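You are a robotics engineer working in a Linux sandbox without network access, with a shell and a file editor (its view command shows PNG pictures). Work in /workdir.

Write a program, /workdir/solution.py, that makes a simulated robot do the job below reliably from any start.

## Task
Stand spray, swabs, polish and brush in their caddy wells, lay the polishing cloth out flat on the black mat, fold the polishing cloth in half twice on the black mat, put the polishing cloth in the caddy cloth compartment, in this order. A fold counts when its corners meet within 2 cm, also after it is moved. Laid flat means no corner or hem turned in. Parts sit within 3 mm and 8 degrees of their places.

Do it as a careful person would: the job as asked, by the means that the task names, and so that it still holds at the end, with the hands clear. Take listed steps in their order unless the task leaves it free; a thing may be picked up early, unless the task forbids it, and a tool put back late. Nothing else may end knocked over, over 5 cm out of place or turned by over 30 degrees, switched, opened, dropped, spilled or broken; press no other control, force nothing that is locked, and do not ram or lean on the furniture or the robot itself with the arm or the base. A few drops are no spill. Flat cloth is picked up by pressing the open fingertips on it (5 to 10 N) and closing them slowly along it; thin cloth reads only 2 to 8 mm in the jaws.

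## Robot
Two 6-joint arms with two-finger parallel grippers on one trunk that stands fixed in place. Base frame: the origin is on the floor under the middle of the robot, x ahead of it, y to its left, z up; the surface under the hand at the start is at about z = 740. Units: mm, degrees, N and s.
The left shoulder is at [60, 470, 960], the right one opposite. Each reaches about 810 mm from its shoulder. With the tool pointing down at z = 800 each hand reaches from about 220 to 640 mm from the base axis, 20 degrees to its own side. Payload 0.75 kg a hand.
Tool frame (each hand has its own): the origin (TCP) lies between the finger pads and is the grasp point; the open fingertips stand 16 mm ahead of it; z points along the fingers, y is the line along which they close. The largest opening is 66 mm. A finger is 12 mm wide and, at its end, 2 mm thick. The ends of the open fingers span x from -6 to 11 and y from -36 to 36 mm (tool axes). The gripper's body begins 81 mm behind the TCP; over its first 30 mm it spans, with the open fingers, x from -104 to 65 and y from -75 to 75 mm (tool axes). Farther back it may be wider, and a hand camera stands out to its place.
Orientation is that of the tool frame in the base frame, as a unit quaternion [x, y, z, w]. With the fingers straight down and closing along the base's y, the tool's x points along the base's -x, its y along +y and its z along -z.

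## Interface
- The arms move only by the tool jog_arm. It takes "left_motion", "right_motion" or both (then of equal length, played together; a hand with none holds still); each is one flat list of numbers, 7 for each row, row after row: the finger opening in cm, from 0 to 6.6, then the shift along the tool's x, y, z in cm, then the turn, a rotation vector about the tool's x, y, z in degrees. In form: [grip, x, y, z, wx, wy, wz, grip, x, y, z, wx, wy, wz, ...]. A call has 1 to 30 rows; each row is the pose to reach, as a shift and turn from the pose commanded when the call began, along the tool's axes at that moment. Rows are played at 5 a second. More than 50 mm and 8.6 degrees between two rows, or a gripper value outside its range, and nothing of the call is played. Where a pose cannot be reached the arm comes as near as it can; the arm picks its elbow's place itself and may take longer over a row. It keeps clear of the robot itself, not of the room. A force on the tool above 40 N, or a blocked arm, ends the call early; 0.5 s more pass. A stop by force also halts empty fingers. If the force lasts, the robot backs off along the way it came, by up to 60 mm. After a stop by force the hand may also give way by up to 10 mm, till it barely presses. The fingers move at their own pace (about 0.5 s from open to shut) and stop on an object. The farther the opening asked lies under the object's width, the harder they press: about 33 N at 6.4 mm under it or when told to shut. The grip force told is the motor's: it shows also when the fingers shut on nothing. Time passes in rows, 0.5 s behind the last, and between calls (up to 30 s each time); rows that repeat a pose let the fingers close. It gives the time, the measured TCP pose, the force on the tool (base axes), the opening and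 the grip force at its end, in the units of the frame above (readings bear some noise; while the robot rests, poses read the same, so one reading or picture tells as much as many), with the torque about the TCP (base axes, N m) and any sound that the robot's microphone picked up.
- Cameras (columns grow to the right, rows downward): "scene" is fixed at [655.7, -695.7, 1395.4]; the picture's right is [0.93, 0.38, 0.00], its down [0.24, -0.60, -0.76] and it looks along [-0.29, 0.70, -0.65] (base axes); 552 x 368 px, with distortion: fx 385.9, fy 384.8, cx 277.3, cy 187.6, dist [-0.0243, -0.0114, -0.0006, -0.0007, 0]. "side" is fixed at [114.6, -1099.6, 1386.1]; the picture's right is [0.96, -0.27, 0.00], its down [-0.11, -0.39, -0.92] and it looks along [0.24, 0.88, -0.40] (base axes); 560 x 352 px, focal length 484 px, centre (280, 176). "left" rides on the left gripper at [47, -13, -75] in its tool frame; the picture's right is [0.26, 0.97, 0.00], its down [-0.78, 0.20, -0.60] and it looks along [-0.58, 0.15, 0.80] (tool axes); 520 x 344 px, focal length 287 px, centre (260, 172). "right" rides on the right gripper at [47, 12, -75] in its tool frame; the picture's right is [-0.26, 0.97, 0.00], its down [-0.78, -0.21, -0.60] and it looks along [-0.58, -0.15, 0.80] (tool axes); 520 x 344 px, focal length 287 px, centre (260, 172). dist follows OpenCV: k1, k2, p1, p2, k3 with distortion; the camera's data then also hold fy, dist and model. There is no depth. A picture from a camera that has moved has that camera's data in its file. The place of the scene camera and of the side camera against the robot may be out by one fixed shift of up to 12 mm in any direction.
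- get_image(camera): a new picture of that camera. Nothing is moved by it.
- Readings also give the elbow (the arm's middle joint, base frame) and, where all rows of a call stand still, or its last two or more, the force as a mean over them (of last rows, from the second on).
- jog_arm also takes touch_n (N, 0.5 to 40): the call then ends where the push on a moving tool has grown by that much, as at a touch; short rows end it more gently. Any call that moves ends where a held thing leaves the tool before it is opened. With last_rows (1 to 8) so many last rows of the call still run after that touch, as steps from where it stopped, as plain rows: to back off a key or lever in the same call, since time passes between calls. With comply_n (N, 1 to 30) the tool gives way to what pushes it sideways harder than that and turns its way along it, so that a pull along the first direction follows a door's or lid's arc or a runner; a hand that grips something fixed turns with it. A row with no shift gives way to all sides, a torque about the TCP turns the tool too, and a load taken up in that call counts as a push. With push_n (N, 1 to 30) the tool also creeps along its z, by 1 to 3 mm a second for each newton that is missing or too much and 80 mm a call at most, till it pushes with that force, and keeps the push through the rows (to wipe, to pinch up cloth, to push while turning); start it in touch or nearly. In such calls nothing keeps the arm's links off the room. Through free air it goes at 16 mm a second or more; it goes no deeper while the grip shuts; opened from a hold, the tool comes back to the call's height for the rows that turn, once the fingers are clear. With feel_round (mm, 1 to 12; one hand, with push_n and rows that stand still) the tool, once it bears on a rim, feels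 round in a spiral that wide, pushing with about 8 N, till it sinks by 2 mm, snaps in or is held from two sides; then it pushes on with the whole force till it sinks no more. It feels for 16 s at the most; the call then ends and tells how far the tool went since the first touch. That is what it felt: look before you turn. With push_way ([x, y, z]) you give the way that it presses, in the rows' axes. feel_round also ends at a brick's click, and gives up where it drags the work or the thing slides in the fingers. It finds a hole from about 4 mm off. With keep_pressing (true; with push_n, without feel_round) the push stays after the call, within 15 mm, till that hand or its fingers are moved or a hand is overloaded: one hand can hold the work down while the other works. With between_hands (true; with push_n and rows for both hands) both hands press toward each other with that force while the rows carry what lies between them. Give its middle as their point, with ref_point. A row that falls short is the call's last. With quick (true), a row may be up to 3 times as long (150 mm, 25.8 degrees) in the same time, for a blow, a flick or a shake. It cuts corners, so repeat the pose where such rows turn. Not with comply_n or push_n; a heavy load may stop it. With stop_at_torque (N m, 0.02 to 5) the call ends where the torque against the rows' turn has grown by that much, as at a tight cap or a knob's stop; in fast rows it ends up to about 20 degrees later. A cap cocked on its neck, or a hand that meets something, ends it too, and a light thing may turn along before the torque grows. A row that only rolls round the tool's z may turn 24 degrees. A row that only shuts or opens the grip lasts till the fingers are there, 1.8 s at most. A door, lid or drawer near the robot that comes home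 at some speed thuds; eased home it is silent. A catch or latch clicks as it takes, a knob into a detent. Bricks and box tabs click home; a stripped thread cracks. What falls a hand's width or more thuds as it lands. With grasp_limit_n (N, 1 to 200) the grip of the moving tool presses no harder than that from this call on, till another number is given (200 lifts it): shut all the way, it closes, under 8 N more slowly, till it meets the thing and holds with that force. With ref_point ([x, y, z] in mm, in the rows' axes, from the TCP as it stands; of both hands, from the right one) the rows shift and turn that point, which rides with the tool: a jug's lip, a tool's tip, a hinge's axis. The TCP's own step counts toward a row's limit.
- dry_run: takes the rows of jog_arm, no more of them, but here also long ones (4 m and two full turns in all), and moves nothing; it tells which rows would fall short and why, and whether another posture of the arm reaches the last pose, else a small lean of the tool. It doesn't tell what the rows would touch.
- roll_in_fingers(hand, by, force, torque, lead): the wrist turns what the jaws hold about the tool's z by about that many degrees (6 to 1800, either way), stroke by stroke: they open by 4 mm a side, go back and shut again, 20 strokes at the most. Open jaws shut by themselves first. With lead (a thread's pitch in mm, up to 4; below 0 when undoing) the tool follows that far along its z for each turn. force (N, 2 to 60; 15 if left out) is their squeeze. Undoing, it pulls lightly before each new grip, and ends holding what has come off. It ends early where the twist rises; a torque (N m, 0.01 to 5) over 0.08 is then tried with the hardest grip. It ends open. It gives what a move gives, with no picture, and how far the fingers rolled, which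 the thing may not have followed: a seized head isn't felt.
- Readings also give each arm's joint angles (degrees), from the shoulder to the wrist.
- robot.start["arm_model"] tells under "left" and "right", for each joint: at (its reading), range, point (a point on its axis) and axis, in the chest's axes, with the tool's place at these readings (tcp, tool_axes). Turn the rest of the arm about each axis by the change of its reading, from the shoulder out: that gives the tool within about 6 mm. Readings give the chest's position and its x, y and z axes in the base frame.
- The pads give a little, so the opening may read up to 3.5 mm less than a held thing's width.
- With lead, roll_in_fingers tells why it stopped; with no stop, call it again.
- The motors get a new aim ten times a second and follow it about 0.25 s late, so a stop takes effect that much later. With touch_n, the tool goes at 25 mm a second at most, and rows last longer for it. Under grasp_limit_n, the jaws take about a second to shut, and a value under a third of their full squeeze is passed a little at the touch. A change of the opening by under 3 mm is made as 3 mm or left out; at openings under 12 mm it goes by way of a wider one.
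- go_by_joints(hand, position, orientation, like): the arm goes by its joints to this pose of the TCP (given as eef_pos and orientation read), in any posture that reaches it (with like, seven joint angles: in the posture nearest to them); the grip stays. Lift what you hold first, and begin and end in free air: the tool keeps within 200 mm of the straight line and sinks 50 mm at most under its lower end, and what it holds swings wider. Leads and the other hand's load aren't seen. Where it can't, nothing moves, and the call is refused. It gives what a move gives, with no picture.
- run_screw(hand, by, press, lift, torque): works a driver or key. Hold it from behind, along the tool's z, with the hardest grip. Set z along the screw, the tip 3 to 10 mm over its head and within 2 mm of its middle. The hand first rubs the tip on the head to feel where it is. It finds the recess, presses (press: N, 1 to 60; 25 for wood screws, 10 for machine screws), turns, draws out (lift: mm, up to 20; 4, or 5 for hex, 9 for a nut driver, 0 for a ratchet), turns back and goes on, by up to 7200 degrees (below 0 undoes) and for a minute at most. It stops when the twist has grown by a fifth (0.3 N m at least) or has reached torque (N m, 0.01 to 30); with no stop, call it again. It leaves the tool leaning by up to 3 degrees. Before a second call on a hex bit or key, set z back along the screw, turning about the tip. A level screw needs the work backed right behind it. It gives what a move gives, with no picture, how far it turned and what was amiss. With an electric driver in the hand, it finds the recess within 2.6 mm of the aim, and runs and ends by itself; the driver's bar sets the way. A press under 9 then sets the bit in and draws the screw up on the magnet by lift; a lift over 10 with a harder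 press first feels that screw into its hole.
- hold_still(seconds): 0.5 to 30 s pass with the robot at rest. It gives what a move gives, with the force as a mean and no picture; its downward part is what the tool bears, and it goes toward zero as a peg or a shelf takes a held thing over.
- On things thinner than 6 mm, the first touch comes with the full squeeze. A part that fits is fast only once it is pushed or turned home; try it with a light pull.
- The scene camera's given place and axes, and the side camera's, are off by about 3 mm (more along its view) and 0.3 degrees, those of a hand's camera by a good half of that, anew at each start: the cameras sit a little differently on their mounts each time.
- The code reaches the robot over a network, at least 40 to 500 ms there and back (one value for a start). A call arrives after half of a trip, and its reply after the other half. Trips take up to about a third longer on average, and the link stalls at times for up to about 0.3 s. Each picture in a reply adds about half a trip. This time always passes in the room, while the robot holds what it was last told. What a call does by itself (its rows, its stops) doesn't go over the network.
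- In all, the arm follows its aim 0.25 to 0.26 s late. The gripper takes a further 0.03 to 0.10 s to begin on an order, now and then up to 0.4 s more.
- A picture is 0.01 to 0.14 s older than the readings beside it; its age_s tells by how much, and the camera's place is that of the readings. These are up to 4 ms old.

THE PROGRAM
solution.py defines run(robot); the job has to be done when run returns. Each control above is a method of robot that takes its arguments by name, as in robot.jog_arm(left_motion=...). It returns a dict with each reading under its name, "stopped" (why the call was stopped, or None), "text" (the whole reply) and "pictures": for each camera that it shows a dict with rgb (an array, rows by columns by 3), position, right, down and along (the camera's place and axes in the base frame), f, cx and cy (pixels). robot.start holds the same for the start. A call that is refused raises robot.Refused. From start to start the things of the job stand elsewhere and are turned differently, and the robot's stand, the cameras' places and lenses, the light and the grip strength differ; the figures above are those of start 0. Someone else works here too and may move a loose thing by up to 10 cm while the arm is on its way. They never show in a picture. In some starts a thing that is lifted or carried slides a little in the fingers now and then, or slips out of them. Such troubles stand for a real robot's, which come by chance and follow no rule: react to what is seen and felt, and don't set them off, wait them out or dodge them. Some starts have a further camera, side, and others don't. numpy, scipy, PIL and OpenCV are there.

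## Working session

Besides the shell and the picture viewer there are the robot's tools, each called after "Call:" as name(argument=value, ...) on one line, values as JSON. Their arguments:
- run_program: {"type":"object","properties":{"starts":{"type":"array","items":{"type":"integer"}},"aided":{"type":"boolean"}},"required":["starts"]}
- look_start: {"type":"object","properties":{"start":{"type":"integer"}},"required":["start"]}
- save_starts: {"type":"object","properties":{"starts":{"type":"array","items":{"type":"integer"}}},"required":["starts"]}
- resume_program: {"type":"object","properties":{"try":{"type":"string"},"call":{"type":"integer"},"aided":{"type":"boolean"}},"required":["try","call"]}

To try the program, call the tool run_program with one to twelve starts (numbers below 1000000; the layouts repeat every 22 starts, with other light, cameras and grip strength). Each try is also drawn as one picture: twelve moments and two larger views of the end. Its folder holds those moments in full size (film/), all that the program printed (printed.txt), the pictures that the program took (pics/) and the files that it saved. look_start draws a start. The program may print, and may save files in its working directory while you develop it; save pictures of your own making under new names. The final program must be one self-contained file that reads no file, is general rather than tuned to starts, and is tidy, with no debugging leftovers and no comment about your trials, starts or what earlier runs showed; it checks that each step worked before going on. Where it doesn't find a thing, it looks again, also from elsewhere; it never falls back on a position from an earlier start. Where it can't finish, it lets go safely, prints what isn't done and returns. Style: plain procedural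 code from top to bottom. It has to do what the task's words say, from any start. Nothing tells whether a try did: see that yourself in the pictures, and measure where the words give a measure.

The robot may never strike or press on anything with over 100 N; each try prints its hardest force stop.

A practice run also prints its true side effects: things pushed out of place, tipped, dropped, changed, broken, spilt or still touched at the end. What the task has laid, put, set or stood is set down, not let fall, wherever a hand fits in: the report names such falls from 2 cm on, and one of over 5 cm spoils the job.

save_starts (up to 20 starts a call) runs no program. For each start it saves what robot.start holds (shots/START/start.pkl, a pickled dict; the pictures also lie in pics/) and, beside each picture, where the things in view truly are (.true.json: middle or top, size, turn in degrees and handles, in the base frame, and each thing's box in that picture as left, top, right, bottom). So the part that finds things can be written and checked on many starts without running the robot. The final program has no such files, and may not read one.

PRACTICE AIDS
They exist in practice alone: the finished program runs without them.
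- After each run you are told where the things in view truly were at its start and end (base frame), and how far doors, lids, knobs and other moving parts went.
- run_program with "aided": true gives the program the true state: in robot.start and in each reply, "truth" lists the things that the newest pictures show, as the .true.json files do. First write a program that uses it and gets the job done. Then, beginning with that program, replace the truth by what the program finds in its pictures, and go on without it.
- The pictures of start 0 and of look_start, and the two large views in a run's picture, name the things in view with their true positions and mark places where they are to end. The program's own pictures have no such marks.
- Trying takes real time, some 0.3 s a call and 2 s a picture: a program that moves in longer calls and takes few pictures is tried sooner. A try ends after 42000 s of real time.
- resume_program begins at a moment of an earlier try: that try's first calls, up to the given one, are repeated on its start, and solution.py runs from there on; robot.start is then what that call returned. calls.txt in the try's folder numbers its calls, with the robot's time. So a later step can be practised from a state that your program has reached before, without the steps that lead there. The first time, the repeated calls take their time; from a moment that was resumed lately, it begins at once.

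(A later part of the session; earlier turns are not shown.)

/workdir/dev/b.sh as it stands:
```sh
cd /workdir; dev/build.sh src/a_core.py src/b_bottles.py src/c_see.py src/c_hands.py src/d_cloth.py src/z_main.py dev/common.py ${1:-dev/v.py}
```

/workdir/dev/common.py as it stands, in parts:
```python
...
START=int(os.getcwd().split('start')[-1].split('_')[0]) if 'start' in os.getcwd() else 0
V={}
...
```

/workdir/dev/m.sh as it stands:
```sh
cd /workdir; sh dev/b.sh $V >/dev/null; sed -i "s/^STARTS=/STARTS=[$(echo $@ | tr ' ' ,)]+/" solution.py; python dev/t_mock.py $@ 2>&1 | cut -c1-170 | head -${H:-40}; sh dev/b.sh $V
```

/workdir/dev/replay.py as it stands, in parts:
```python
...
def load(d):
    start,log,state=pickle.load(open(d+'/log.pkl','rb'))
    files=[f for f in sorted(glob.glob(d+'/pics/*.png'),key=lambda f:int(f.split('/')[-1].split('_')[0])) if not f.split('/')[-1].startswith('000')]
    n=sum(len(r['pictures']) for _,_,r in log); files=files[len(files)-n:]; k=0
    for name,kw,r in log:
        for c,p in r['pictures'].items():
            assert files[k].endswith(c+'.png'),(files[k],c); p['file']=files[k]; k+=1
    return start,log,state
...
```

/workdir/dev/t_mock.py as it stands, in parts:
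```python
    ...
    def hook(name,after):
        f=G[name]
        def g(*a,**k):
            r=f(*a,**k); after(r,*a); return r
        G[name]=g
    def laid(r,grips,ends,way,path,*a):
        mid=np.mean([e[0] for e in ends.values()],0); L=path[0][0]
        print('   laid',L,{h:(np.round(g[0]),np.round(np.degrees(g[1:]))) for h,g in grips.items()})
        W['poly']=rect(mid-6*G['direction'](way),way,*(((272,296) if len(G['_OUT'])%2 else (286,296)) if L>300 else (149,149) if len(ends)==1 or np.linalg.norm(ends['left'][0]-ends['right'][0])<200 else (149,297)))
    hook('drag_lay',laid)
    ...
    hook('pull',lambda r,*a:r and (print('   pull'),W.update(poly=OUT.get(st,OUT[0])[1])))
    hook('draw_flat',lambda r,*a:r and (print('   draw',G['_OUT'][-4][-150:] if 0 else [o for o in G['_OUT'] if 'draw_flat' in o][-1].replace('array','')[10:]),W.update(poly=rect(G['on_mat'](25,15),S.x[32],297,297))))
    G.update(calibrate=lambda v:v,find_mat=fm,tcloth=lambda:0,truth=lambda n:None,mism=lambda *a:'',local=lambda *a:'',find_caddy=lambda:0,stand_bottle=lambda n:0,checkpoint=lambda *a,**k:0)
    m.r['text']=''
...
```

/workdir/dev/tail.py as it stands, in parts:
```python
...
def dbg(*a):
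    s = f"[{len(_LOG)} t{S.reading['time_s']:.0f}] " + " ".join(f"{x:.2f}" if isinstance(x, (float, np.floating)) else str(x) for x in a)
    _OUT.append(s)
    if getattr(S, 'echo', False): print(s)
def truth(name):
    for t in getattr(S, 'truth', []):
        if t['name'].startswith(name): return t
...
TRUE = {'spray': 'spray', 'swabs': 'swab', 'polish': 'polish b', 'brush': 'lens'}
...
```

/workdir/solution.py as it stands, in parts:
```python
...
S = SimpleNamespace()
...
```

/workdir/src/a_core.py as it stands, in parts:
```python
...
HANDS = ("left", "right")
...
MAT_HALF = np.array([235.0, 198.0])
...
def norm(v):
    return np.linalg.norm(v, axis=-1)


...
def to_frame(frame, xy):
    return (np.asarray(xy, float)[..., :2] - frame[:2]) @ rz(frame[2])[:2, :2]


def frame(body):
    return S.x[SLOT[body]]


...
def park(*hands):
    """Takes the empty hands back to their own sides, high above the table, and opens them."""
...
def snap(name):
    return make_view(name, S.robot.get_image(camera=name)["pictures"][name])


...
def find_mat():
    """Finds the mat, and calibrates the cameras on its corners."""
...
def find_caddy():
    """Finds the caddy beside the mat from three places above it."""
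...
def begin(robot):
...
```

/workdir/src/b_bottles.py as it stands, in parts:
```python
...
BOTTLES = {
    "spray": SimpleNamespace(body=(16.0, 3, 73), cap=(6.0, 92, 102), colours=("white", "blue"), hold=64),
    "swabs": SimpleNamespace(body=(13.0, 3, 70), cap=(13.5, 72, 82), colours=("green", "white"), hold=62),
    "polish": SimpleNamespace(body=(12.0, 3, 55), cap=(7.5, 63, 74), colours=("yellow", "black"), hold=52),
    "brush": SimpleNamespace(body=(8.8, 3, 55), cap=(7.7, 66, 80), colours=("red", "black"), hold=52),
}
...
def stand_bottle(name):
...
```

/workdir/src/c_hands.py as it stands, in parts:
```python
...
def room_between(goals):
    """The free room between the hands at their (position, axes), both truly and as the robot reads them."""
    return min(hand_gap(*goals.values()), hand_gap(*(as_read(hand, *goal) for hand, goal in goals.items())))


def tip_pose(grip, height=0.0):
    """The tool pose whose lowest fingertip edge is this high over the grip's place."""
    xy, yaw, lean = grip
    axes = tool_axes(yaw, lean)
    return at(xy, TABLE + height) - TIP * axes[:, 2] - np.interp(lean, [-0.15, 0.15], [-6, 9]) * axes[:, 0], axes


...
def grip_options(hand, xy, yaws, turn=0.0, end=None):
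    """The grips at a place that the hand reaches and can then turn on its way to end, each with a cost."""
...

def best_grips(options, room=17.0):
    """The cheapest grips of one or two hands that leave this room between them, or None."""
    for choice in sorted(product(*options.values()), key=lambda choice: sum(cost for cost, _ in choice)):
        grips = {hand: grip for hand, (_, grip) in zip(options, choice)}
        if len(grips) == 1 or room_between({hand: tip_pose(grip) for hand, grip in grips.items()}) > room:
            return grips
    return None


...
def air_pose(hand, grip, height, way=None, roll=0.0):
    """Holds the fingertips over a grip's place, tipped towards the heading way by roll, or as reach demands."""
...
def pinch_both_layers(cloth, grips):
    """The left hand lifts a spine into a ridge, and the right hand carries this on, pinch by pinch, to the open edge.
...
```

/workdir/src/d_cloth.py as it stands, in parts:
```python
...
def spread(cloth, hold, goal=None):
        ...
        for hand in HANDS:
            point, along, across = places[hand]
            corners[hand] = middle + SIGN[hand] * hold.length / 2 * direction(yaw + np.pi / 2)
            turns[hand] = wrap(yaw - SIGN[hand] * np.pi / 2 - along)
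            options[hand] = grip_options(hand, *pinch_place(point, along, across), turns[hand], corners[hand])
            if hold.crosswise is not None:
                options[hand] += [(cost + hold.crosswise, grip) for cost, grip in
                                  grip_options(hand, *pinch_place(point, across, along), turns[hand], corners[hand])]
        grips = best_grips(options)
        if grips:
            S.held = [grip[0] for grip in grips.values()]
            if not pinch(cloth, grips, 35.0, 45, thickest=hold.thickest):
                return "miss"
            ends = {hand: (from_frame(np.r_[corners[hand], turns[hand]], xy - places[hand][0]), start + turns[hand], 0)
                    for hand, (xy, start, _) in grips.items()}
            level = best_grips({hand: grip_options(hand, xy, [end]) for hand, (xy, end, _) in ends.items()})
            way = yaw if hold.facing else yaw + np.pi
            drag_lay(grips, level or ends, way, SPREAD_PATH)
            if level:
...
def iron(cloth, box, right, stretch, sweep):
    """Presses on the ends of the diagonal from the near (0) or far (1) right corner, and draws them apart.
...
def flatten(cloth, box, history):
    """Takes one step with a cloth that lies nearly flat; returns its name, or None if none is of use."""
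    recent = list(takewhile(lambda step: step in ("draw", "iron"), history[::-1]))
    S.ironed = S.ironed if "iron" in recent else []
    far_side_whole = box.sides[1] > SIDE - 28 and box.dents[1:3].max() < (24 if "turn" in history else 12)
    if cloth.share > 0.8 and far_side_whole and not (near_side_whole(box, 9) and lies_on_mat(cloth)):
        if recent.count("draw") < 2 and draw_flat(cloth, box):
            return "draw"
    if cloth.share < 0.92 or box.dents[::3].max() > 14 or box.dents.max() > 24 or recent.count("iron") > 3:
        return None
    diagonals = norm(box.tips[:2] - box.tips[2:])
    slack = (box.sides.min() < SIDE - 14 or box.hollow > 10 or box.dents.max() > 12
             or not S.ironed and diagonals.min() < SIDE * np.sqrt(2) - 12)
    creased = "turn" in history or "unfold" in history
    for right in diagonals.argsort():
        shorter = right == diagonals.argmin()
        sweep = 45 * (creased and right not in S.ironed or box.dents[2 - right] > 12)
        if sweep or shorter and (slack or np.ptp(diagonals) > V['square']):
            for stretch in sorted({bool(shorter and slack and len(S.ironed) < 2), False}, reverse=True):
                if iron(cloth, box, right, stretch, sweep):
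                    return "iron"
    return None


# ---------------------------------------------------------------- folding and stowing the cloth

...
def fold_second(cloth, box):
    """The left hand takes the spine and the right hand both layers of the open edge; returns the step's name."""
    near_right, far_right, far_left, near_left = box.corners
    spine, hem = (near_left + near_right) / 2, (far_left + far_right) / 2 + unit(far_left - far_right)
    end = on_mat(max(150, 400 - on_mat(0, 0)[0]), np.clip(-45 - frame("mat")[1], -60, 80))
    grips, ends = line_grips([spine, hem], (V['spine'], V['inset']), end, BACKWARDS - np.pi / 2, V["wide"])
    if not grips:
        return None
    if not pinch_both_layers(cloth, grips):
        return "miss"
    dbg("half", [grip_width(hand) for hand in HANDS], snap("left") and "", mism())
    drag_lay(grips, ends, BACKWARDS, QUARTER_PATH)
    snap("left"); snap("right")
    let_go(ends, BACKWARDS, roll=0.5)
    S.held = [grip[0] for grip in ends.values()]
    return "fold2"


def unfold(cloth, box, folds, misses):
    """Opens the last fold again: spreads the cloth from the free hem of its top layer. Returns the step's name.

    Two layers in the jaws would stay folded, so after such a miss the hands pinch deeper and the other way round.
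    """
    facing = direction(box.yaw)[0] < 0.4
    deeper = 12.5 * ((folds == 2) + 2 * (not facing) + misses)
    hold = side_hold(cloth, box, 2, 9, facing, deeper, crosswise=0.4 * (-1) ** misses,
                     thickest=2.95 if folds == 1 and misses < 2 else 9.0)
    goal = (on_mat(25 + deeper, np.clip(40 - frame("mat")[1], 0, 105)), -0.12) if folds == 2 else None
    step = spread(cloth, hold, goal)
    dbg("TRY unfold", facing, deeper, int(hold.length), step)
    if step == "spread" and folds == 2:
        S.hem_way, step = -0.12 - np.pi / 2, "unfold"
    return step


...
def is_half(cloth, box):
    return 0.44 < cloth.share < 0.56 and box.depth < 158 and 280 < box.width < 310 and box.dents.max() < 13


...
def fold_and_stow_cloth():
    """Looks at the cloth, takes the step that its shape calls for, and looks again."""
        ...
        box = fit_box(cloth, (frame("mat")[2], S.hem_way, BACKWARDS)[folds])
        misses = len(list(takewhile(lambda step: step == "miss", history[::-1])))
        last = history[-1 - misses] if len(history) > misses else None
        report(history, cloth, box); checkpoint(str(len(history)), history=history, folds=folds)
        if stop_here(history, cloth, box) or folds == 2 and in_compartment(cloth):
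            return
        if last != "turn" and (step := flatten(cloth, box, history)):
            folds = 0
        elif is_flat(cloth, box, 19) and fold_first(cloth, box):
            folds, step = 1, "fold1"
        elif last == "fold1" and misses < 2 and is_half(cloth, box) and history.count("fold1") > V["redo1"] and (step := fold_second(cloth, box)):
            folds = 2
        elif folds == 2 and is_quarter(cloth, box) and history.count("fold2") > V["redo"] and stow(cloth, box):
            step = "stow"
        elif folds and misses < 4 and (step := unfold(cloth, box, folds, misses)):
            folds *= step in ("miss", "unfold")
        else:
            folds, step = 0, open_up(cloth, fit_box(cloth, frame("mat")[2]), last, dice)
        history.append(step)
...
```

```bash
cd /workdir && python - <<'E'
def sub(path,a,b,n=1):
    s=open(path).read(); assert s.count(a)>=1,(path,a); open(path,'w').write(s.replace(a,b,n))
D='src/d_cloth.py'
sub(D,'''    if not pinch_both_layers(cloth, grips):
        return "miss"''','''    if not pinch_both_layers(cloth, grips):
        return "slip"''')
sub(D,'''last == "fold1" and misses < 2 and is_half(cloth, box)''','''folds and "fold1" in history[-2:] and not misses and is_half(cloth, box)''')
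sub('dev/t_mock.py',"(((272,296) if len(G['_OUT'])%2 else (286,296)) if L>300","(((286,149) if np.linalg.norm(ends['left'][0]-ends['right'][0])<200 else (272,296) if len(G['_OUT'])%2 else (286,296)) if L>300")
sub('dev/t_mock.py',"print('   laid',L,{h:(np.round(g[0]),np.round(np.degrees(g[1:]))) for h,g in grips.items()})","print('   laid',L,*[np.r_[g[0],np.degrees(g[1:])].astype(int).tolist() for g in grips.values()])")
sub('dev/t_mock.py',"print('   draw',G['_OUT'][-4][-150:] if 0 else [o for o in G['_OUT'] if 'draw_flat' in o][-1].replace('array','')[10:])","print('   draw',end='')")
sub('dev/t_mock.py',"    G.update(calibrate","    hook('iron',lambda r,c,b,*a:print('   iron',r,*a,end=''))\n    G.update(calibrate")
E
cat > dev/v.py <<'E'
STARTS=[132+k for k in (0,2,3,7,9,11,13,14,15,17,19,20)]
def variant(k):
    V.update(steps=16,redo=int(k<10 and k%3!=2),redo1=int(k<10 and k%3==2),wide=8,inset=17.0,spine=7.0,square=30,first=35.0,H=28,count=4,
             open=40.0,h=[15,17][k%2],lift=12,near=40,room=22,shut=3.0)
    dbg('variant',{k:V[k] for k in ('redo','redo1','h')})
def run(robot):
    begin(robot); variant(STARTS.index(START))
    park(*HANDS); find_mat(); find_caddy(); snap('scene')
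    near={n:truth(TRUE[n]) and (np.abs(to_frame(frame('mat'),truth(TRUE[n])['centre']))<MAT_HALF+45).all() for n in BOTTLES}
    for n in BOTTLES:
        if near[n]: stand_bottle(n)
    fold_and_stow_cloth()
E
H=70 sh dev/m.sh 2 11 9
```

```text
== 2
   pull
   laid 360 [353, 8, -85, 0] [433, -256, 114, 0]
   draw   laid 205 [470, 38, -95, 8] [440, -246, 84, 0]
   laid 190 [355, -83, -35, 24] [457, -156, -35, 0]
  call 208 ['hands close 16', 'hands close 18'] [1900, 1832, 1751, 1505, 1377, 1359, 232, 208]
   laid 360 [330, 22, -88, 24] [334, -105, 91, 28]
   laid 360 [349, -54, -7, 8] [571, -95, 83, 24]
   laid 205 [435, 45, -87, 0] [447, -240, 92, 0]
   laid 190 [355, -83, -35, 24] [457, -156, -35, 0]
   stow True  route [ -87.1 -215.8  -60.   -40.    63.    29. ] [ 7.7 28.9  0.4]
   t 593 calls 383 cpu 11
== 11
   pull
   laid 360 [320, 29, -91, 0] [340, -247, 101, 0]
   draw   laid 205 [437, 75, -93, 0] [422, -211, 86, 0]
   laid 190 [343, -53, -32, 24] [449, -121, -32, -4]
   laid 360 [299, 19, -88, 24] [303, -107, 91, 28]
   laid 360 [318, -24, -7, 0] [562, -69, 84, 28]
   laid 205 [414, 79, -84, 0] [442, -205, 95, 0]
   laid 190 [343, -53, -32, 24] [449, -121, -32, -4]
   stow True  route [ -83.8 -253.1  -60.   -40.    63.    29. ] [ 4.6 32.2  1.7]
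   t 684 calls 444 cpu 12
== 9
   pull
   laid 360 [312, 24, -75, 0] [403, -237, 115, 0]
   draw   laid 205 [440, 60, -92, 0] [425, -226, 87, 0]
   laid 360 [483, -10, -32, 20] [330, -221, 57, 0]
   laid 360 [262, 31, -83, 0] [289, -247, 96, 0]
   draw   iron True 1 False 45   iron True 0 False 45   laid 205 [440, 60, -92, 0] [425, -226, 87, 0]
   laid 190 [346, -68, -32, 24] [452, -135, -32, -4]
   stow True  route [ -83.4 -238.1  -60.   -40.    63.    29. ] [ 4.4 30.9  1.2]
   t 743 calls 473 cpu 14
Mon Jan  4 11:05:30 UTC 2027
```

```bash
cd /workdir && sed -i 's/crosswise=0.4 \* (-1) \*\* misses/crosswise=0.8 * (-1) ** misses/' src/d_cloth.py && H=70 sh dev/m.sh 2 | cut -c1-120; grep -e SEE -e TRY view/mock.txt | cut -c1-120
```

```text
== 2
   pull
   laid 360 [353, 8, -85, 0] [433, -256, 114, 0]
   draw   laid 205 [470, 38, -95, 8] [440, -246, 84, 0]
   laid 190 [355, -83, -35, 24] [457, -156, -35, 0]
  call 208 ['hands close 16', 'hands close 18'] [1900, 1832, 1751, 1505, 1377, 1359, 232, 208]
   laid 360 [330, 22, -88, 24] [334, -105, 91, 28]
   laid 360 [349, -54, -7, 8] [571, -95, 83, 24]
   laid 205 [435, 45, -87, 0] [447, -240, 92, 0]
   laid 190 [355, -83, -35, 24] [457, -156, -35, 0]
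   stow True  route [ -87.1 -215.8  -60.   -40.    63.    29. ] [ 7.7 28.9  0.4]
   t 593 calls 383 cpu 11
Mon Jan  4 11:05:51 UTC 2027
[0 t14] SEE - s0.33 190x269 S132,227,208,124 d64,1,88,558 h48   | 5.16 [ 56.  -54.4] 0
[0 t55] SEE pull s0.61 266x297 S174,176,254,294 d14,5,15,22 h25   | 12.81 [-36.1  16.4] 0
[0 t115] SEE spread s0.91 274x297 S271,294,271,294 d1,2,1,2 h1   | -5.93 [-36.9  10. ] 0
[0 t158] SEE draw s0.99 298x298 S295,295,294,295 d2,2,2,2 h1   | -6.01 [-41.5  15. ] 0
[0 t206] SEE fold1 s0.50 151x299 S146,295,147,296 d2,2,2,2 h1   | -35.85 [-85.2  -8.9] 0
[0 t223] TRY tip 45 [39, 68, 96, 125] 
[0 t260] TRY walk 3.50 
[0 t292] SEE fold2 s0.25 150x150 S147,146,147,146 d2,1,2,2 h1   | 181.59 [-133.    68.9] 0
[0 t339] TRY unfold True 12.50 140 spread
[0 t353] SEE unfold s0.48 150x287 S147,284,146,284 d1,2,2,3 h1   | -96.88 [-17.6 102.7] 0
[0 t353] TRY unfold True 0.00 277 None
[0 t418] SEE turn s0.95 287x297 S285,294,283,294 d1,2,1,2 h1   | 2.57 [-61.1  19.2] 0
[0 t466] SEE fold1 s0.50 151x299 S146,295,147,296 d2,2,2,2 h1   | -35.85 [-85.2  -8.9] 0
[0 t482] TRY tip 45 [39, 68, 96, 125] 
[0 t520] TRY walk 3.50 
[0 t552] SEE fold2 s0.25 150x150 S147,146,147,146 d2,1,2,2 h1   | 181.59 [-133.    68.9] 0
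[0 t594] SEE stow s0.25 151x152 S147,149,148,148 d3,2,1,2 h1   | 174.06 [ -0.1 305. ] 0
```

```bash
cd /workdir && sed -i 's/        elif is_flat(cloth, box, 19) and fold_first/        elif last != "turn" and is_flat(cloth, box, 19) and fold_first/' src/d_cloth.py && cat > dev/t_reach2.py <<'E'
import sys,pickle,numpy as np,glob,json
G={'dbg':lambda *a:0,'V':{}}; exec(''.join(open(f'src/{n}.py').read() for n in ('a_core','c_see','c_hands','d_cloth')),G); globals().update(G)
st,_=pickle.load(open('runs/039_start112/cp_4.pkl','rb')); vars(S).update(st)
for hand,xs,end in (('left',(300,320,340,360),(300,20)),('right',(540,560,580,600),(290,-250))):
  for y in (-40,-60,-80,-100):
    print(hand,y,[[ (lambda o:int(np.degrees(o[0][1][2])) if o else None)(grip_options(hand,np.array([x,y*1.]),[a,a+np.pi],-1.55,np.array(end))) for a in (-0.12,1.45)] for x in xs])
E
python dev/t_reach2.py
```

```text
left -40 [[0, 0], [0, 0], [0, 0], [4, 4]]
left -60 [[0, 0], [4, 4], [12, 8], [16, 12]]
left -80 [[12, 8], [16, 12], [20, -12], [24, 16]]
left -100 [[None, 16], [28, 16], [None, 20], [None, 24]]
right -40 [[32, 28], [None, 36], [None, None], [None, None]]
right -60 [[-24, 20], [32, 28], [None, None], [None, None]]
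right -80 [[-16, 16], [-24, 24], [32, 32], [None, None]]
right -100 [[-12, 12], [-16, 20], [-24, 28], [32, None]]
```

```bash
cd /workdir && sed -i 's/on_mat(25 + deeper, np.clip(40 - frame("mat")\[1\], 0, 105)), -0.12)/on_mat(14 + deeper, np.clip(40 - frame("mat")[1], 0, 105)), -0.24)/; s/S.hem_way, step = -0.12 - np.pi \/ 2/S.hem_way, step = goal[1] - np.pi \/ 2/' src/d_cloth.py && for l in 2 0 3 7 13 14 15 17; do H=70 sh dev/m.sh $l | cut -c1-90 | grep -v -e Mon -e 'hands close 1[68]' | tail -n +5 | grep -v -e 'laid 190' -e stow | sed 's/laid 205.*//' | tr -d '\n' | tr -s ' '; grep -e 'TRY unf' view/mock.txt | cut -d' ' -f8- | paste -sd' '; done
```

```text
 laid 360 [330, 22, -88, 24] [334, -105, 91, 28] laid 360 [339, -31, -13, 0] [578, -104, 76, 24] iron True 1 True 45 iron False 0 False 45 t 723 calls 467 cpu 12spread miss miss spread
 laid 360 [307, 19, -88, 24] [310, -110, 91, 28] laid 360 [318, 5, -13, 0] [557, -67, 76, 24] iron True 1 False 45 iron True 0 False 45 t 753 calls 490 cpu 13spread miss miss spread
 laid 360 [325, 12, -88, 24] [328, -116, 91, 28] laid 360 [323, -9, -13, 0] [563, -82, 76, 20] iron True 1 True 45 iron True 1 True 0 iron True 1 False 0 iron True 1 False 0 t 862 calls 553 cpu 17spread miss miss spread
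 laid 360 [313, 18, -87, 24] [317, -110, 92, 28] laid 360 [322, 4, -13, 0] [562, -69, 76, 24] iron True 1 True 45 iron True 1 True 0 iron True 1 False 0 iron True 1 False 0 t 794 calls 517 cpu 14spread miss miss spread
 laid 360 [306, 17, -88, 24] [309, -112, 91, 28] laid 360 [313, -6, -13, 0] [551, -80, 76, 20] iron True 0 True 45 iron True 0 True 0 iron True 0 False 0 iron True 0 False 0 t 850 calls 547 cpu 16spread miss miss spread
 laid 360 [312, 19, -88, 24] [315, -108, 91, 28] call 304 ['hands close -2', 'hands close -4', 'hands close 10'] [1900, 1832, 1751, 1505, laid 360 [322, -27, -13, 0] [576, -88, -13, 32] iron True 1 True 45 iron True 1 True 0 iron True 1 False 0 iron True 1 False 0 t 852 calls 550 cpu 16spread miss miss spread
 laid 360 [308, 16, -88, 24] [312, -112, 91, 28] laid 360 [314, -9, -13, 0] [553, -84, 76, 20] iron True 1 True 45 iron True 0 False 45 t 749 calls 488 cpu 13spread miss miss spread
 laid 360 [304, 19, -88, 24] [308, -109, 91, 28] laid 360 [312, -29, -13, 0] [572, -92, 166, -28] iron True 1 True 45 iron True 1 True 0 iron True 1 False 0 iron True 1 False 0 t 856 calls 549 cpu 16spread miss miss spread
```

```bash
cd /workdir && python - <<'E'
def sub(path,a,b,n=1):
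    s=open(path).read(); assert s.count(a)>=1,(path,a); open(path,'w').write(s.replace(a,b,n))
D='src/d_cloth.py'
s=open(D).read(); a=s.index('    creased = "turn" in history'); b=s.index("# ---------------------------------------------------------------- folding")
s=s[:a]+'''    creased, shorter = "turn" in history or "unfold" in history, diagonals.argmin()
    for right in (1 - shorter, shorter):
        sweep = 45 * (S.ironed.count(right) < creased + int(box.dents[2 - right] > 12))
        stretch = right == shorter and slack and S.ironed.count(right) < 2
        if stretch and iron(cloth, box, right, True, sweep):
            return "iron"
        if (sweep or right == shorter and np.ptp(diagonals) > V['square']) and iron(cloth, box, right, False, sweep):
            return "iron"
    return None


'''+s[b:]
s=s.replace("or not S.ironed and diagonals.min()","or diagonals.argmin() not in S.ironed and diagonals.min()")
open(D,'w').write(s)
E
sed -i 's/redo=int(k<10 and k%3!=2),redo1=int(k<10 and k%3==2)/redo=int(k<10 and k%3!=2),redo1=int(k<10 and k%3==2)/' dev/v.py; H=70 sh dev/m.sh 14 19 20 | cut -c1-170; sed -n '1505p;1377p' solution.py
```

```text
== 14
   pull
   laid 360 [309, 29, -64, 0] [456, -205, 132, 0]
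   draw   laid 205 [449, 51, -92, 0] [434, -235, 87, 0]
   laid 190 [347, -77, -32, 24] [453, -144, -32, -4]
  call 208 ['hands close 16'] [1900, 1832, 1751, 1505, 1377, 1359, 232, 208]
   laid 360 [312, 19, -88, 24] [315, -108, 91, 28]
  call 291 ['hands close 12', 'hands close 16'] [1900, 1832, 1751, 1499, 1266, 1225, 232, 208]
  call 304 ['hands close -2', 'hands close -4', 'hands close 10'] [1900, 1832, 1751, 1505, 1372, 1359, 232, 208]
  call 305 ['hands close -2', 'hands close 0', 'hands close 16'] [1900, 1832, 1751, 1505, 1373, 1359, 232, 208]
   laid 360 [322, -27, -13, 0] [576, -88, -13, 32]
   iron True 0 False 45   iron True 1 True 45   iron True 1 True 0   laid 205 [457, 45, -92, 0] [442, -239, 87, 0]
   laid 190 [347, -77, -32, 24] [453, -144, -32, -4]
   stow True  route [ -83.9 -228.4  -60.   -40.    63.    29. ] [ 4.6 30.   0.8]
   t 830 calls 535 cpu 15
== 19
   pull
   laid 360 [302, 31, -82, 0] [395, -225, 117, 0]
   draw   laid 205 [435, 74, -95, 0] [410, -211, 84, 0]
   laid 190 [336, -51, -34, 24] [440, -122, -34, -4]
  call 198 ['hands close 18'] [1900, 1832, 1751, 1505, 1373, 1359, 232, 208]
  call 201 ['hands close 16', 'hands close 18'] [1900, 1832, 1751, 1505, 1377, 1359, 232, 208]
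   laid 360 [294, 20, -88, 24] [298, -106, 91, 28]
   laid 360 [304, 1, -13, 0] [545, -72, 76, 20]
   iron True 1 False 45   iron True 0 True 45   iron True 0 True 0   laid 205 [435, 76, -95, 0] [410, -208, 84, 0]
   laid 190 [336, -51, -34, 24] [440, -122, -34, -4]
   stow True  route [ -85.3 -251.9  -70.   -40.    63.    29. ] [ 6.6 34.3  0.2]
   t 777 calls 503 cpu 14
== 20
   pull
   laid 360 [343, 28, -91, 0] [400, -211, 119, 0]
   draw   laid 205 [451, 65, -91, 0] [441, -221, 88, 0]
   laid 360 [482, -5, -31, 20] [333, -216, 58, 0]
   laid 360 [263, 34, -82, 0] [294, -244, 95, 0]
   draw   iron True 1 False 45   iron True 0 False 45   laid 205 [451, 65, -91, 0] [441, -221, 88, 0]
   laid 190 [346, -64, -31, 24] [454, -129, -31, -4]
   stow True  route [ -83.7 -243.6  -60.   -40.    63.    29. ] [ 3.7 31.2  1.3]
   t 741 calls 473 cpu 14
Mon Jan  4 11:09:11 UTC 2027
        carry([(shifted(ends, distance * direction(way)), height, roll)], way, 80)
            drag_lay(grips, level or ends, way, SPREAD_PATH)
```

```bash
cd /workdir && python - <<'E'
def sub(path,a,b,n=1):
    s=open(path).read(); assert s.count(a)>=1,(path,a); open(path,'w').write(s.replace(a,b,n))
H='src/c_hands.py'; D='src/d_cloth.py'
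sub(H,'''def best_grips(options, room=17.0):
    """The cheapest grips of one or two hands that leave this room between them, or None."""''','''def best_grips(options, room=17.0, heights=()):
    """The cheapest grips of one or two hands that leave this room between them, also at these heights, or None."""''')
sub(H,'''        if len(grips) == 1 or room_between({hand: tip_pose(grip) for hand, grip in grips.items()}) > room:
''','''        poses = ({hand: air_pose(hand, grip, height) if height else tip_pose(grip) for hand, grip in grips.items()}
                 for height in (0, *heights))
        if len(grips) == 1 or all(room_between(goals) > room for goals in poses):
''')
sub(D,'''        grips = best_grips(options)
        if grips:
            S.held''','''        grips = best_grips(options, heights=(160, 285))
        if grips:
            S.held''')
E
H=70 sh dev/m.sh 14 17 | cut -c1-170 | grep -e 360 -e close -e cpu
```

```text
   laid 360 [309, 29, -64, 0] [456, -205, 132, 0]
  call 208 ['hands close 16'] [1902, 1834, 1753, 1507, 1379, 1361, 232, 208]
   laid 360 [312, 19, -88, 24] [315, -108, 91, 28]
   laid 360 [322, -27, -13, 0] [558, -99, 76, 16]
   t 826 calls 533 cpu 16
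   laid 360 [330, 22, -83, 0] [390, -239, 107, 0]
   laid 360 [304, 19, -88, 24] [308, -109, 91, 28]
  call 289 ['hands close 18'] [1902, 1834, 1753, 1501, 1268, 1227, 232, 208]
  call 302 ['hands close 12', 'hands close 14', 'hands close 16'] [1902, 1834, 1753, 1507, 1374, 1361, 232, 208]
   laid 360 [312, -29, -13, 0] [572, -92, 166, -28]
   t 833 calls 533 cpu 15
```

```bash
cd /workdir && sed -i 's/best_grips(options, heights=(160, 285))/best_grips(options, 23.0, (160, 285))/' src/d_cloth.py && sed -i 's/steps=16/steps=19/' dev/v.py && H=70 sh dev/m.sh 17 | cut -c1-170 | grep -e 360 -e close -e cpu; grep -n "^STARTS" solution.py
```

```text
   laid 360 [330, 22, -83, 0] [390, -239, 107, 0]
   laid 360 [304, 19, -88, 28] [308, -109, 91, 28]
  call 303 ['hands close 16', 'hands close 18'] [1902, 1834, 1753, 1507, 1374, 1361, 232, 208]
  call 304 ['hands close 14', 'hands close 16'] [1902, 1834, 1753, 1507, 1375, 1361, 232, 208]
   laid 360 [312, -29, -13, 0] [572, -92, -13, 28]
   t 833 calls 534 cpu 15
1891:STARTS=[132+k for k in (0,2,3,7,9,11,13,14,15,17,19,20)]
```

Call:
run_program(starts=[132,134,135,139,141,143,145,146,147,149,151,152], aided=true)

```text
start 132: the program ran to its end; ended at 1787 s after 1059 calls; force stops 0; side effects: none; picture: runs/040_start132/film.png
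truly, at the start (base frame, mm): spray bottle middle [293.0, 143.0, 791.0], turned 93.0 degrees; swab tube middle [340.0, 249.0, 781.0], turned -36.0 degrees; polish bottle middle [308.0, 427.0, 777.0], turned 44.0 degrees; lens brush middle [363.0, 410.0, 780.0], turned -122.0 degrees; polishing cloth middle [544.0, -66.0, 756.0], its own corners [[564.0, 45.0, 741.0], [556.0, -48.0, 741.0], [621.0, -171.0, 745.0], [433.0, -35.0, 741.0]], 31% lying open; black mat top [479.0, -76.0, 740.0], turned -93.0 degrees; caddy cloth compartment top [495.0, 229.0, 744.0], turned -93.0 degrees; disc care caddy middle [497.0, 269.0, 753.0], turned -93.0 degrees
truly, at the end (base frame, mm): spray bottle middle [577.0, 365.0, 795.0], turned 144.0 degrees; swab tube middle [340.0, 249.0, 781.0], turned -36.0 degrees; polish bottle middle [308.0, 427.0, 777.0], turned 44.0 degrees; lens brush middle [363.0, 410.0, 780.0], turned -122.0 degrees; polishing cloth middle [487.0, -60.0, 743.0], its own corners [[647.0, 64.0, 748.0], [617.0, -212.0, 744.0], [333.0, -192.0, 741.0], [359.0, 73.0, 741.0]], 94% lying open; black mat top [479.0, -76.0, 740.0], turned -93.0 degrees; caddy cloth compartment top [495.0, 229.0, 744.0], turned -93.0 degrees; disc care caddy middle [497.0, 269.0, 753.0], turned -93.0 degrees
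)
<run_path>.Unfinished: the cloth is not folded and stowed

start 134: the program ran to its end; ended at 1440 s after 941 calls; force stops 3, the hardest at 40 N; side effects: none; picture: runs/040_start134/film.png
truly, at the start (base frame, mm): spray bottle middle [320.0, 141.0, 791.0], turned 13.0 degrees; swab tube middle [345.0, 429.0, 781.0], turned -164.0 degrees; polish bottle middle [362.0, 231.0, 777.0], turned -114.0 degrees; lens brush middle [348.0, 370.0, 780.0], turned -121.0 degrees; polishing cloth middle [557.0, -151.0, 754.0], its own corners [[552.0, -34.0, 741.0], [571.0, -123.0, 742.0], [655.0, -274.0, 741.0], [438.0, -162.0, 741.0]], 34% lying open; black mat top [496.0, -123.0, 740.0], turned -96.0 degrees; caddy cloth compartment top [527.0, 181.0, 744.0], turned -96.0 degrees; disc care caddy middle [531.0, 220.0, 753.0], turned -96.0 degrees
truly, at the end (base frame, mm): spray bottle middle [320.0, 141.0, 791.0], turned 13.0 degrees; swab tube middle [345.0, 429.0, 781.0], turned -164.0 degrees; polish bottle middle [362.0, 231.0, 777.0], turned -114.0 degrees; lens brush middle [348.0, 370.0, 780.0], turned -121.0 degrees; polishing cloth middle [491.0, -124.0, 743.0], its own corners [[366.0, 38.0, 741.0], [646.0, 2.0, 742.0], [606.0, -282.0, 753.0], [350.0, -241.0, 741.0]], 94% lying open; black mat top [496.0, -123.0, 740.0], turned -96.0 degrees; caddy cloth compartment top [527.0, 181.0, 744.0], turned -96.0 degrees; disc care caddy middle [531.0, 220.0, 753.0], turned -96.0 degrees
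)
<run_path>.Unfinished: the cloth is not folded and stowed

start 135: the program ran to its end; ended at 1406 s after 974 calls; force stops 0; side effects: none; picture: runs/040_start135/film.png
truly, at the start (base frame, mm): spray bottle middle [476.0, 131.0, 791.0], turned -110.0 degrees; swab tube middle [308.0, 480.0, 781.0], turned 131.0 degrees; polish bottle middle [293.0, 324.0, 777.0], turned -52.0 degrees; lens brush middle [290.0, 372.0, 780.0], turned -68.0 degrees; polishing cloth middle [533.0, -57.0, 752.0], its own corners [[483.0, 46.0, 741.0], [538.0, -20.0, 741.0], [672.0, -137.0, 741.0], [425.0, -104.0, 743.0]], 38% lying open; black mat top [498.0, -31.0, 740.0], turned -85.0 degrees; caddy cloth compartment top [474.0, 273.0, 744.0], turned -85.0 degrees; disc care caddy middle [471.0, 312.0, 753.0], turned -85.0 degrees
truly, at the end (base frame, mm): spray bottle middle [537.0, 417.0, 795.0], turned -67.0 degrees; swab tube middle [308.0, 480.0, 781.0], turned 131.0 degrees; polish bottle middle [293.0, 324.0, 777.0], turned -52.0 degrees; lens brush middle [290.0, 372.0, 780.0], turned -68.0 degrees; polishing cloth middle [496.0, -44.0, 742.0], its own corners [[653.0, -177.0, 741.0], [363.0, -204.0, 742.0], [342.0, 91.0, 742.0], [632.0, 112.0, 744.0]], 98% lying open; black mat top [498.0, -31.0, 740.0], turned -85.0 degrees; caddy cloth compartment top [474.0, 273.0, 744.0], turned -85.0 degrees; disc care caddy middle [471.0, 312.0, 753.0], turned -85.0 degrees
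)
<run_path>.Unfinished: the cloth is not folded and stowed

start 139: the program ran to its end; ended at 1673 s after 1108 calls; force stops 0; side effects: none; picture: runs/040_start139/film.png
truly, at the start (base frame, mm): spray bottle middle [363.0, 90.0, 791.0], turned 99.0 degrees; swab tube middle [296.0, 154.0, 781.0], turned -126.0 degrees; polish bottle middle [328.0, 336.0, 777.0], turned 17.0 degrees; lens brush middle [328.0, 419.0, 780.0], turned -91.0 degrees; polishing cloth middle [528.0, -193.0, 753.0], its own corners [[525.0, -73.0, 741.0], [539.0, -169.0, 741.0], [633.0, -314.0, 741.0], [415.0, -202.0, 741.0]], 34% lying open; black mat top [487.0, -75.0, 740.0], turned -92.0 degrees; caddy cloth compartment top [498.0, 230.0, 744.0], turned -92.0 degrees; disc care caddy middle [500.0, 270.0, 753.0], turned -92.0 degrees
truly, at the end (base frame, mm): spray bottle middle [577.0, 367.0, 795.0], turned 147.0 degrees; swab tube middle [528.0, 368.0, 785.0], turned -76.0 degrees; polish bottle middle [328.0, 336.0, 777.0], turned 17.0 degrees; lens brush middle [328.0, 419.0, 780.0], turned -91.0 degrees; polishing cloth middle [374.0, 52.0, 749.0], its own corners [[292.0, -21.0, 750.0], [478.0, 111.0, 751.0], [309.0, 114.0, 742.0], [320.0, 48.0, 741.0]], 28% lying open; black mat top [487.0, -75.0, 740.0], turned -92.0 degrees; caddy cloth compartment top [498.0, 230.0, 744.0], turned -92.0 degrees; disc care caddy middle [500.0, 270.0, 753.0], turned -92.0 degrees
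)
<run_path>.Unfinished: the cloth is not folded and stowed

start 141: the program ran to its end; ended at 1575 s after 1032 calls; force stops 0; side effects: none; picture: runs/040_start141/film.png
truly, at the start (base frame, mm): spray bottle middle [327.0, 120.0, 791.0], turned 142.0 degrees; swab tube middle [288.0, 260.0, 781.0], turned 54.0 degrees; polish bottle middle [360.0, 430.0, 777.0], turned 46.0 degrees; lens brush middle [336.0, 306.0, 780.0], turned -128.0 degrees; polishing cloth middle [576.0, -143.0, 752.0], its own corners [[578.0, -27.0, 741.0], [567.0, -126.0, 741.0], [633.0, -312.0, 741.0], [455.0, -129.0, 741.0]], 40% lying open; black mat top [474.0, -100.0, 740.0], turned -93.0 degrees; caddy cloth compartment top [488.0, 205.0, 744.0], turned -93.0 degrees; disc care caddy middle [490.0, 244.0, 753.0], turned -93.0 degrees
truly, at the end (base frame, mm): spray bottle middle [568.0, 340.0, 795.0], turned -171.0 degrees; swab tube middle [288.0, 260.0, 781.0], turned 54.0 degrees; polish bottle middle [360.0, 430.0, 777.0], turned 46.0 degrees; lens brush middle [336.0, 306.0, 780.0], turned -128.0 degrees; polishing cloth middle [481.0, -95.0, 742.0], its own corners [[618.0, -240.0, 746.0], [630.0, 38.0, 746.0], [391.0, 56.0, 741.0], [379.0, -233.0, 741.0]], 89% lying open; black mat top [474.0, -100.0, 740.0], turned -93.0 degrees; caddy cloth compartment top [488.0, 205.0, 744.0], turned -93.0 degrees; disc care caddy middle [489.0, 245.0, 753.0], turned -93.0 degrees
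)
<run_path>.Unfinished: the cloth is not folded and stowed

start 143: the program ran to its end; ended at 1619 s after 994 calls; force stops 0; side effects: none; picture: runs/040_start143/film.png
truly, at the start (base frame, mm): spray bottle middle [332.0, 174.0, 791.0], turned 32.0 degrees; swab tube middle [333.0, 430.0, 781.0], turned -113.0 degrees; polish bottle middle [333.0, 301.0, 777.0], turned -166.0 degrees; lens brush middle [298.0, 376.0, 780.0], turned -84.0 degrees; polishing cloth middle [520.0, -191.0, 753.0], its own corners [[526.0, -79.0, 741.0], [533.0, -176.0, 741.0], [574.0, -352.0, 741.0], [392.0, -190.0, 741.0]], 37% lying open; black mat top [471.0, -85.0, 740.0], turned -93.0 degrees; caddy cloth compartment top [489.0, 220.0, 744.0], turned -93.0 degrees; disc care caddy middle [491.0, 260.0, 753.0], turned -93.0 degrees
truly, at the end (base frame, mm): spray bottle middle [332.0, 174.0, 791.0], turned 32.0 degrees; swab tube middle [333.0, 430.0, 781.0], turned -113.0 degrees; polish bottle middle [333.0, 301.0, 777.0], turned -166.0 degrees; lens brush middle [298.0, 376.0, 780.0], turned -84.0 degrees; polishing cloth middle [482.0, -75.0, 743.0], its own corners [[638.0, 55.0, 741.0], [618.0, -224.0, 744.0], [329.0, -214.0, 742.0], [383.0, 62.0, 741.0]], 95% lying open; black mat top [471.0, -85.0, 740.0], turned -93.0 degrees; caddy cloth compartment top [489.0, 220.0, 744.0], turned -93.0 degrees; disc care caddy middle [491.0, 260.0, 753.0], turned -93.0 degrees
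)
<run_path>.Unfinished: the cloth is not folded and stowed

start 145: the program ran to its end; ended at 1458 s after 1089 calls; force stops 3, the hardest at 40 N; side effects: none; picture: runs/040_start145/film.png
truly, at the start (base frame, mm): spray bottle middle [346.0, 42.0, 791.0], turned -160.0 degrees; swab tube middle [275.0, 399.0, 781.0], turned 40.0 degrees; polish bottle middle [273.0, 318.0, 777.0], turned -141.0 degrees; lens brush middle [314.0, 243.0, 780.0], turned -124.0 degrees; polishing cloth middle [583.0, -101.0, 754.0], its own corners [[564.0, 12.0, 741.0], [593.0, -72.0, 741.0], [689.0, -222.0, 741.0], [468.0, -112.0, 741.0]], 36% lying open; black mat top [480.0, -79.0, 740.0], turned -90.0 degrees; caddy cloth compartment top [482.0, 227.0, 744.0], turned -90.0 degrees; disc care caddy middle [482.0, 266.0, 753.0], turned -90.0 degrees
truly, at the end (base frame, mm): spray bottle middle [547.0, 356.0, 795.0], turned -108.0 degrees; swab tube middle [275.0, 399.0, 781.0], turned 40.0 degrees; polish bottle middle [273.0, 318.0, 777.0], turned -141.0 degrees; lens brush middle [314.0, 243.0, 780.0], turned -124.0 degrees; polishing cloth middle [526.0, -37.0, 753.0], its own corners [[494.0, -61.0, 752.0], [565.0, -180.0, 744.0], [460.0, -1.0, 744.0], [530.0, 105.0, 762.0]], 34% lying open; black mat top [480.0, -79.0, 740.0], turned -90.0 degrees; caddy cloth compartment top [460.0, 224.0, 744.0], turned -96.0 degrees; disc care caddy middle [464.0, 263.0, 753.0], turned -96.0 degrees
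)
<run_path>.Unfinished: the cloth is not folded and stowed

start 146: the program ran to its end; ended at 1330 s after 947 calls; force stops 0; side effects: none; picture: runs/040_start146/film.png
truly, at the start (base frame, mm): spray bottle middle [458.0, 37.0, 791.0], turned -168.0 degrees; swab tube middle [355.0, 422.0, 781.0], turned -36.0 degrees; polish bottle middle [343.0, 216.0, 777.0], turned -129.0 degrees; lens brush middle [317.0, 331.0, 780.0], turned -63.0 degrees; polishing cloth middle [591.0, -88.0, 756.0], its own corners [[531.0, 4.0, 741.0], [587.0, -75.0, 741.0], [705.0, -202.0, 741.0], [523.0, -101.0, 741.0]], 32% lying open; black mat top [483.0, -109.0, 740.0], turned -93.0 degrees; caddy cloth compartment top [501.0, 196.0, 744.0], turned -93.0 degrees; disc care caddy middle [503.0, 235.0, 753.0], turned -93.0 degrees
truly, at the end (base frame, mm): spray bottle middle [583.0, 331.0, 795.0], turned -126.0 degrees; swab tube middle [355.0, 422.0, 781.0], turned -36.0 degrees; polish bottle middle [343.0, 216.0, 777.0], turned -129.0 degrees; lens brush middle [317.0, 331.0, 780.0], turned -63.0 degrees; polishing cloth middle [524.0, 197.0, 751.0], its own corners [[444.0, 147.0, 747.0], [457.0, 120.0, 745.0], [476.0, 105.0, 746.0], [442.0, 146.0, 750.0]], 26% lying open; black mat top [483.0, -109.0, 740.0], turned -93.0 degrees; caddy cloth compartment top [501.0, 196.0, 744.0], turned -93.0 degrees; disc care caddy middle [503.0, 235.0, 753.0], turned -93.0 degrees

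start 147: the program ran to its end; ended at 1521 s after 940 calls; force stops 0; side effects: none; picture: runs/040_start147/film.png
truly, at the start (base frame, mm): spray bottle middle [325.0, 218.0, 791.0], turned 66.0 degrees; swab tube middle [335.0, 2.0, 781.0], turned 157.0 degrees; polish bottle middle [280.0, 367.0, 777.0], turned -107.0 degrees; lens brush middle [316.0, 268.0, 780.0], turned -74.0 degrees; polishing cloth middle [505.0, -55.0, 755.0], its own corners [[452.0, 45.0, 741.0], [514.0, -38.0, 741.0], [636.0, -148.0, 741.0], [403.0, -117.0, 741.0]], 33% lying open; black mat top [483.0, -83.0, 740.0], turned -90.0 degrees; caddy cloth compartment top [485.0, 222.0, 744.0], turned -90.0 degrees; disc care caddy middle [485.0, 262.0, 753.0], turned -90.0 degrees
truly, at the end (base frame, mm): spray bottle middle [325.0, 218.0, 791.0], turned 66.0 degrees; swab tube middle [509.0, 361.0, 785.0], turned -146.0 degrees; polish bottle middle [280.0, 367.0, 777.0], turned -107.0 degrees; lens brush middle [316.0, 268.0, 780.0], turned -74.0 degrees; polishing cloth middle [433.0, -73.0, 744.0], its own corners [[574.0, 71.0, 748.0], [564.0, -218.0, 744.0], [320.0, -222.0, 743.0], [299.0, 63.0, 746.0]], 86% lying open; black mat top [483.0, -83.0, 740.0], turned -90.0 degrees; caddy cloth compartment top [485.0, 222.0, 744.0], turned -90.0 degrees; disc care caddy middle [485.0, 262.0, 753.0], turned -90.0 degrees
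)
<run_path>.Unfinished: the cloth is not folded and stowed

start 149: the program ran to its end; ended at 1676 s after 1080 calls; force stops 0; side effects: none; picture: runs/040_start149/film.png
truly, at the start (base frame, mm): spray bottle middle [334.0, 394.0, 791.0], turned -92.0 degrees; swab tube middle [291.0, 144.0, 781.0], turned 20.0 degrees; polish bottle middle [377.0, 21.0, 777.0], turned -98.0 degrees; lens brush middle [301.0, 232.0, 780.0], turned -96.0 degrees; polishing cloth middle [498.0, -131.0, 754.0], its own corners [[500.0, -20.0, 741.0], [517.0, -117.0, 741.0], [577.0, -278.0, 741.0], [370.0, -123.0, 741.0]], 38% lying open; black mat top [475.0, -112.0, 740.0], turned -93.0 degrees; caddy cloth compartment top [493.0, 193.0, 744.0], turned -93.0 degrees; disc care caddy middle [496.0, 233.0, 753.0], turned -93.0 degrees
truly, at the end (base frame, mm): spray bottle middle [334.0, 394.0, 791.0], turned -92.0 degrees; swab tube middle [291.0, 144.0, 781.0], turned 20.0 degrees; polish bottle middle [479.0, 333.0, 781.0], turned -47.0 degrees; lens brush middle [301.0, 232.0, 780.0], turned -96.0 degrees; polishing cloth middle [487.0, -103.0, 742.0], its own corners [[357.0, 57.0, 742.0], [334.0, -237.0, 743.0], [621.0, -261.0, 742.0], [638.0, 25.0, 754.0]], 98% lying open; black mat top [475.0, -112.0, 740.0], turned -93.0 degrees; caddy cloth compartment top [494.0, 193.0, 744.0], turned -93.0 degrees; disc care caddy middle [496.0, 232.0, 753.0], turned -93.0 degrees
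)
<run_path>.Unfinished: the cloth is not folded and stowed

start 151: the program ran to its end; ended at 1489 s after 989 calls; force stops 0; side effects: none; picture: runs/040_start151/film.png
truly, at the start (base frame, mm): spray bottle middle [314.0, 316.0, 791.0], turned 150.0 degrees; swab tube middle [447.0, 64.0, 781.0], turned 145.0 degrees; polish bottle middle [337.0, 265.0, 777.0], turned 172.0 degrees; lens brush middle [419.0, 439.0, 780.0], turned -75.0 degrees; polishing cloth middle [475.0, -132.0, 755.0], its own corners [[468.0, -16.0, 741.0], [494.0, -99.0, 741.0], [571.0, -256.0, 741.0], [387.0, -138.0, 741.0]], 35% lying open; black mat top [463.0, -87.0, 740.0], turned -95.0 degrees; caddy cloth compartment top [491.0, 217.0, 744.0], turned -95.0 degrees; disc care caddy middle [494.0, 257.0, 753.0], turned -95.0 degrees
truly, at the end (base frame, mm): spray bottle middle [314.0, 316.0, 791.0], turned 150.0 degrees; swab tube middle [528.0, 354.0, 785.0], turned -174.0 degrees; polish bottle middle [337.0, 265.0, 777.0], turned 172.0 degrees; lens brush middle [419.0, 439.0, 780.0], turned -75.0 degrees; polishing cloth middle [357.0, -47.0, 744.0], its own corners [[302.0, -124.0, 744.0], [311.0, -124.0, 762.0], [296.0, -126.0, 747.0], [294.0, -122.0, 742.0]], 27% lying open; black mat top [463.0, -87.0, 740.0], turned -95.0 degrees; caddy cloth compartment top [491.0, 217.0, 744.0], turned -95.0 degrees; disc care caddy middle [494.0, 257.0, 753.0], turned -95.0 degrees
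)
<run_path>.Unfinished: the cloth is not folded and stowed

start 152: the program ran to its end; ended at 1437 s after 947 calls; force stops 0; side effects: none; picture: runs/040_start152/film.png
truly, at the start (base frame, mm): spray bottle middle [323.0, 125.0, 791.0], turned -116.0 degrees; swab tube middle [433.0, 429.0, 781.0], turned 98.0 degrees; polish bottle middle [324.0, 452.0, 777.0], turned -38.0 degrees; lens brush middle [312.0, 247.0, 780.0], turned -62.0 degrees; polishing cloth middle [507.0, -162.0, 754.0], its own corners [[504.0, -54.0, 741.0], [521.0, -135.0, 741.0], [581.0, -305.0, 741.0], [434.0, -156.0, 741.0]], 34% lying open; black mat top [488.0, -94.0, 740.0], turned -92.0 degrees; caddy cloth compartment top [501.0, 211.0, 744.0], turned -92.0 degrees; disc care caddy middle [502.0, 250.0, 753.0], turned -92.0 degrees
truly, at the end (base frame, mm): spray bottle middle [581.0, 347.0, 795.0], turned -59.0 degrees; swab tube middle [433.0, 429.0, 781.0], turned 98.0 degrees; polish bottle middle [324.0, 452.0, 777.0], turned -38.0 degrees; lens brush middle [312.0, 247.0, 780.0], turned -62.0 degrees; polishing cloth middle [485.0, -81.0, 742.0], its own corners [[346.0, 71.0, 741.0], [338.0, -226.0, 741.0], [627.0, -226.0, 741.0], [631.0, 59.0, 749.0]], 97% lying open; caddy cloth compartment top [499.0, 213.0, 744.0], turned -93.0 degrees; disc care caddy middle [501.0, 252.0, 753.0], turned -93.0 degrees
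)
<run_path>.Unfinished: the cloth is not folded and stowed
```

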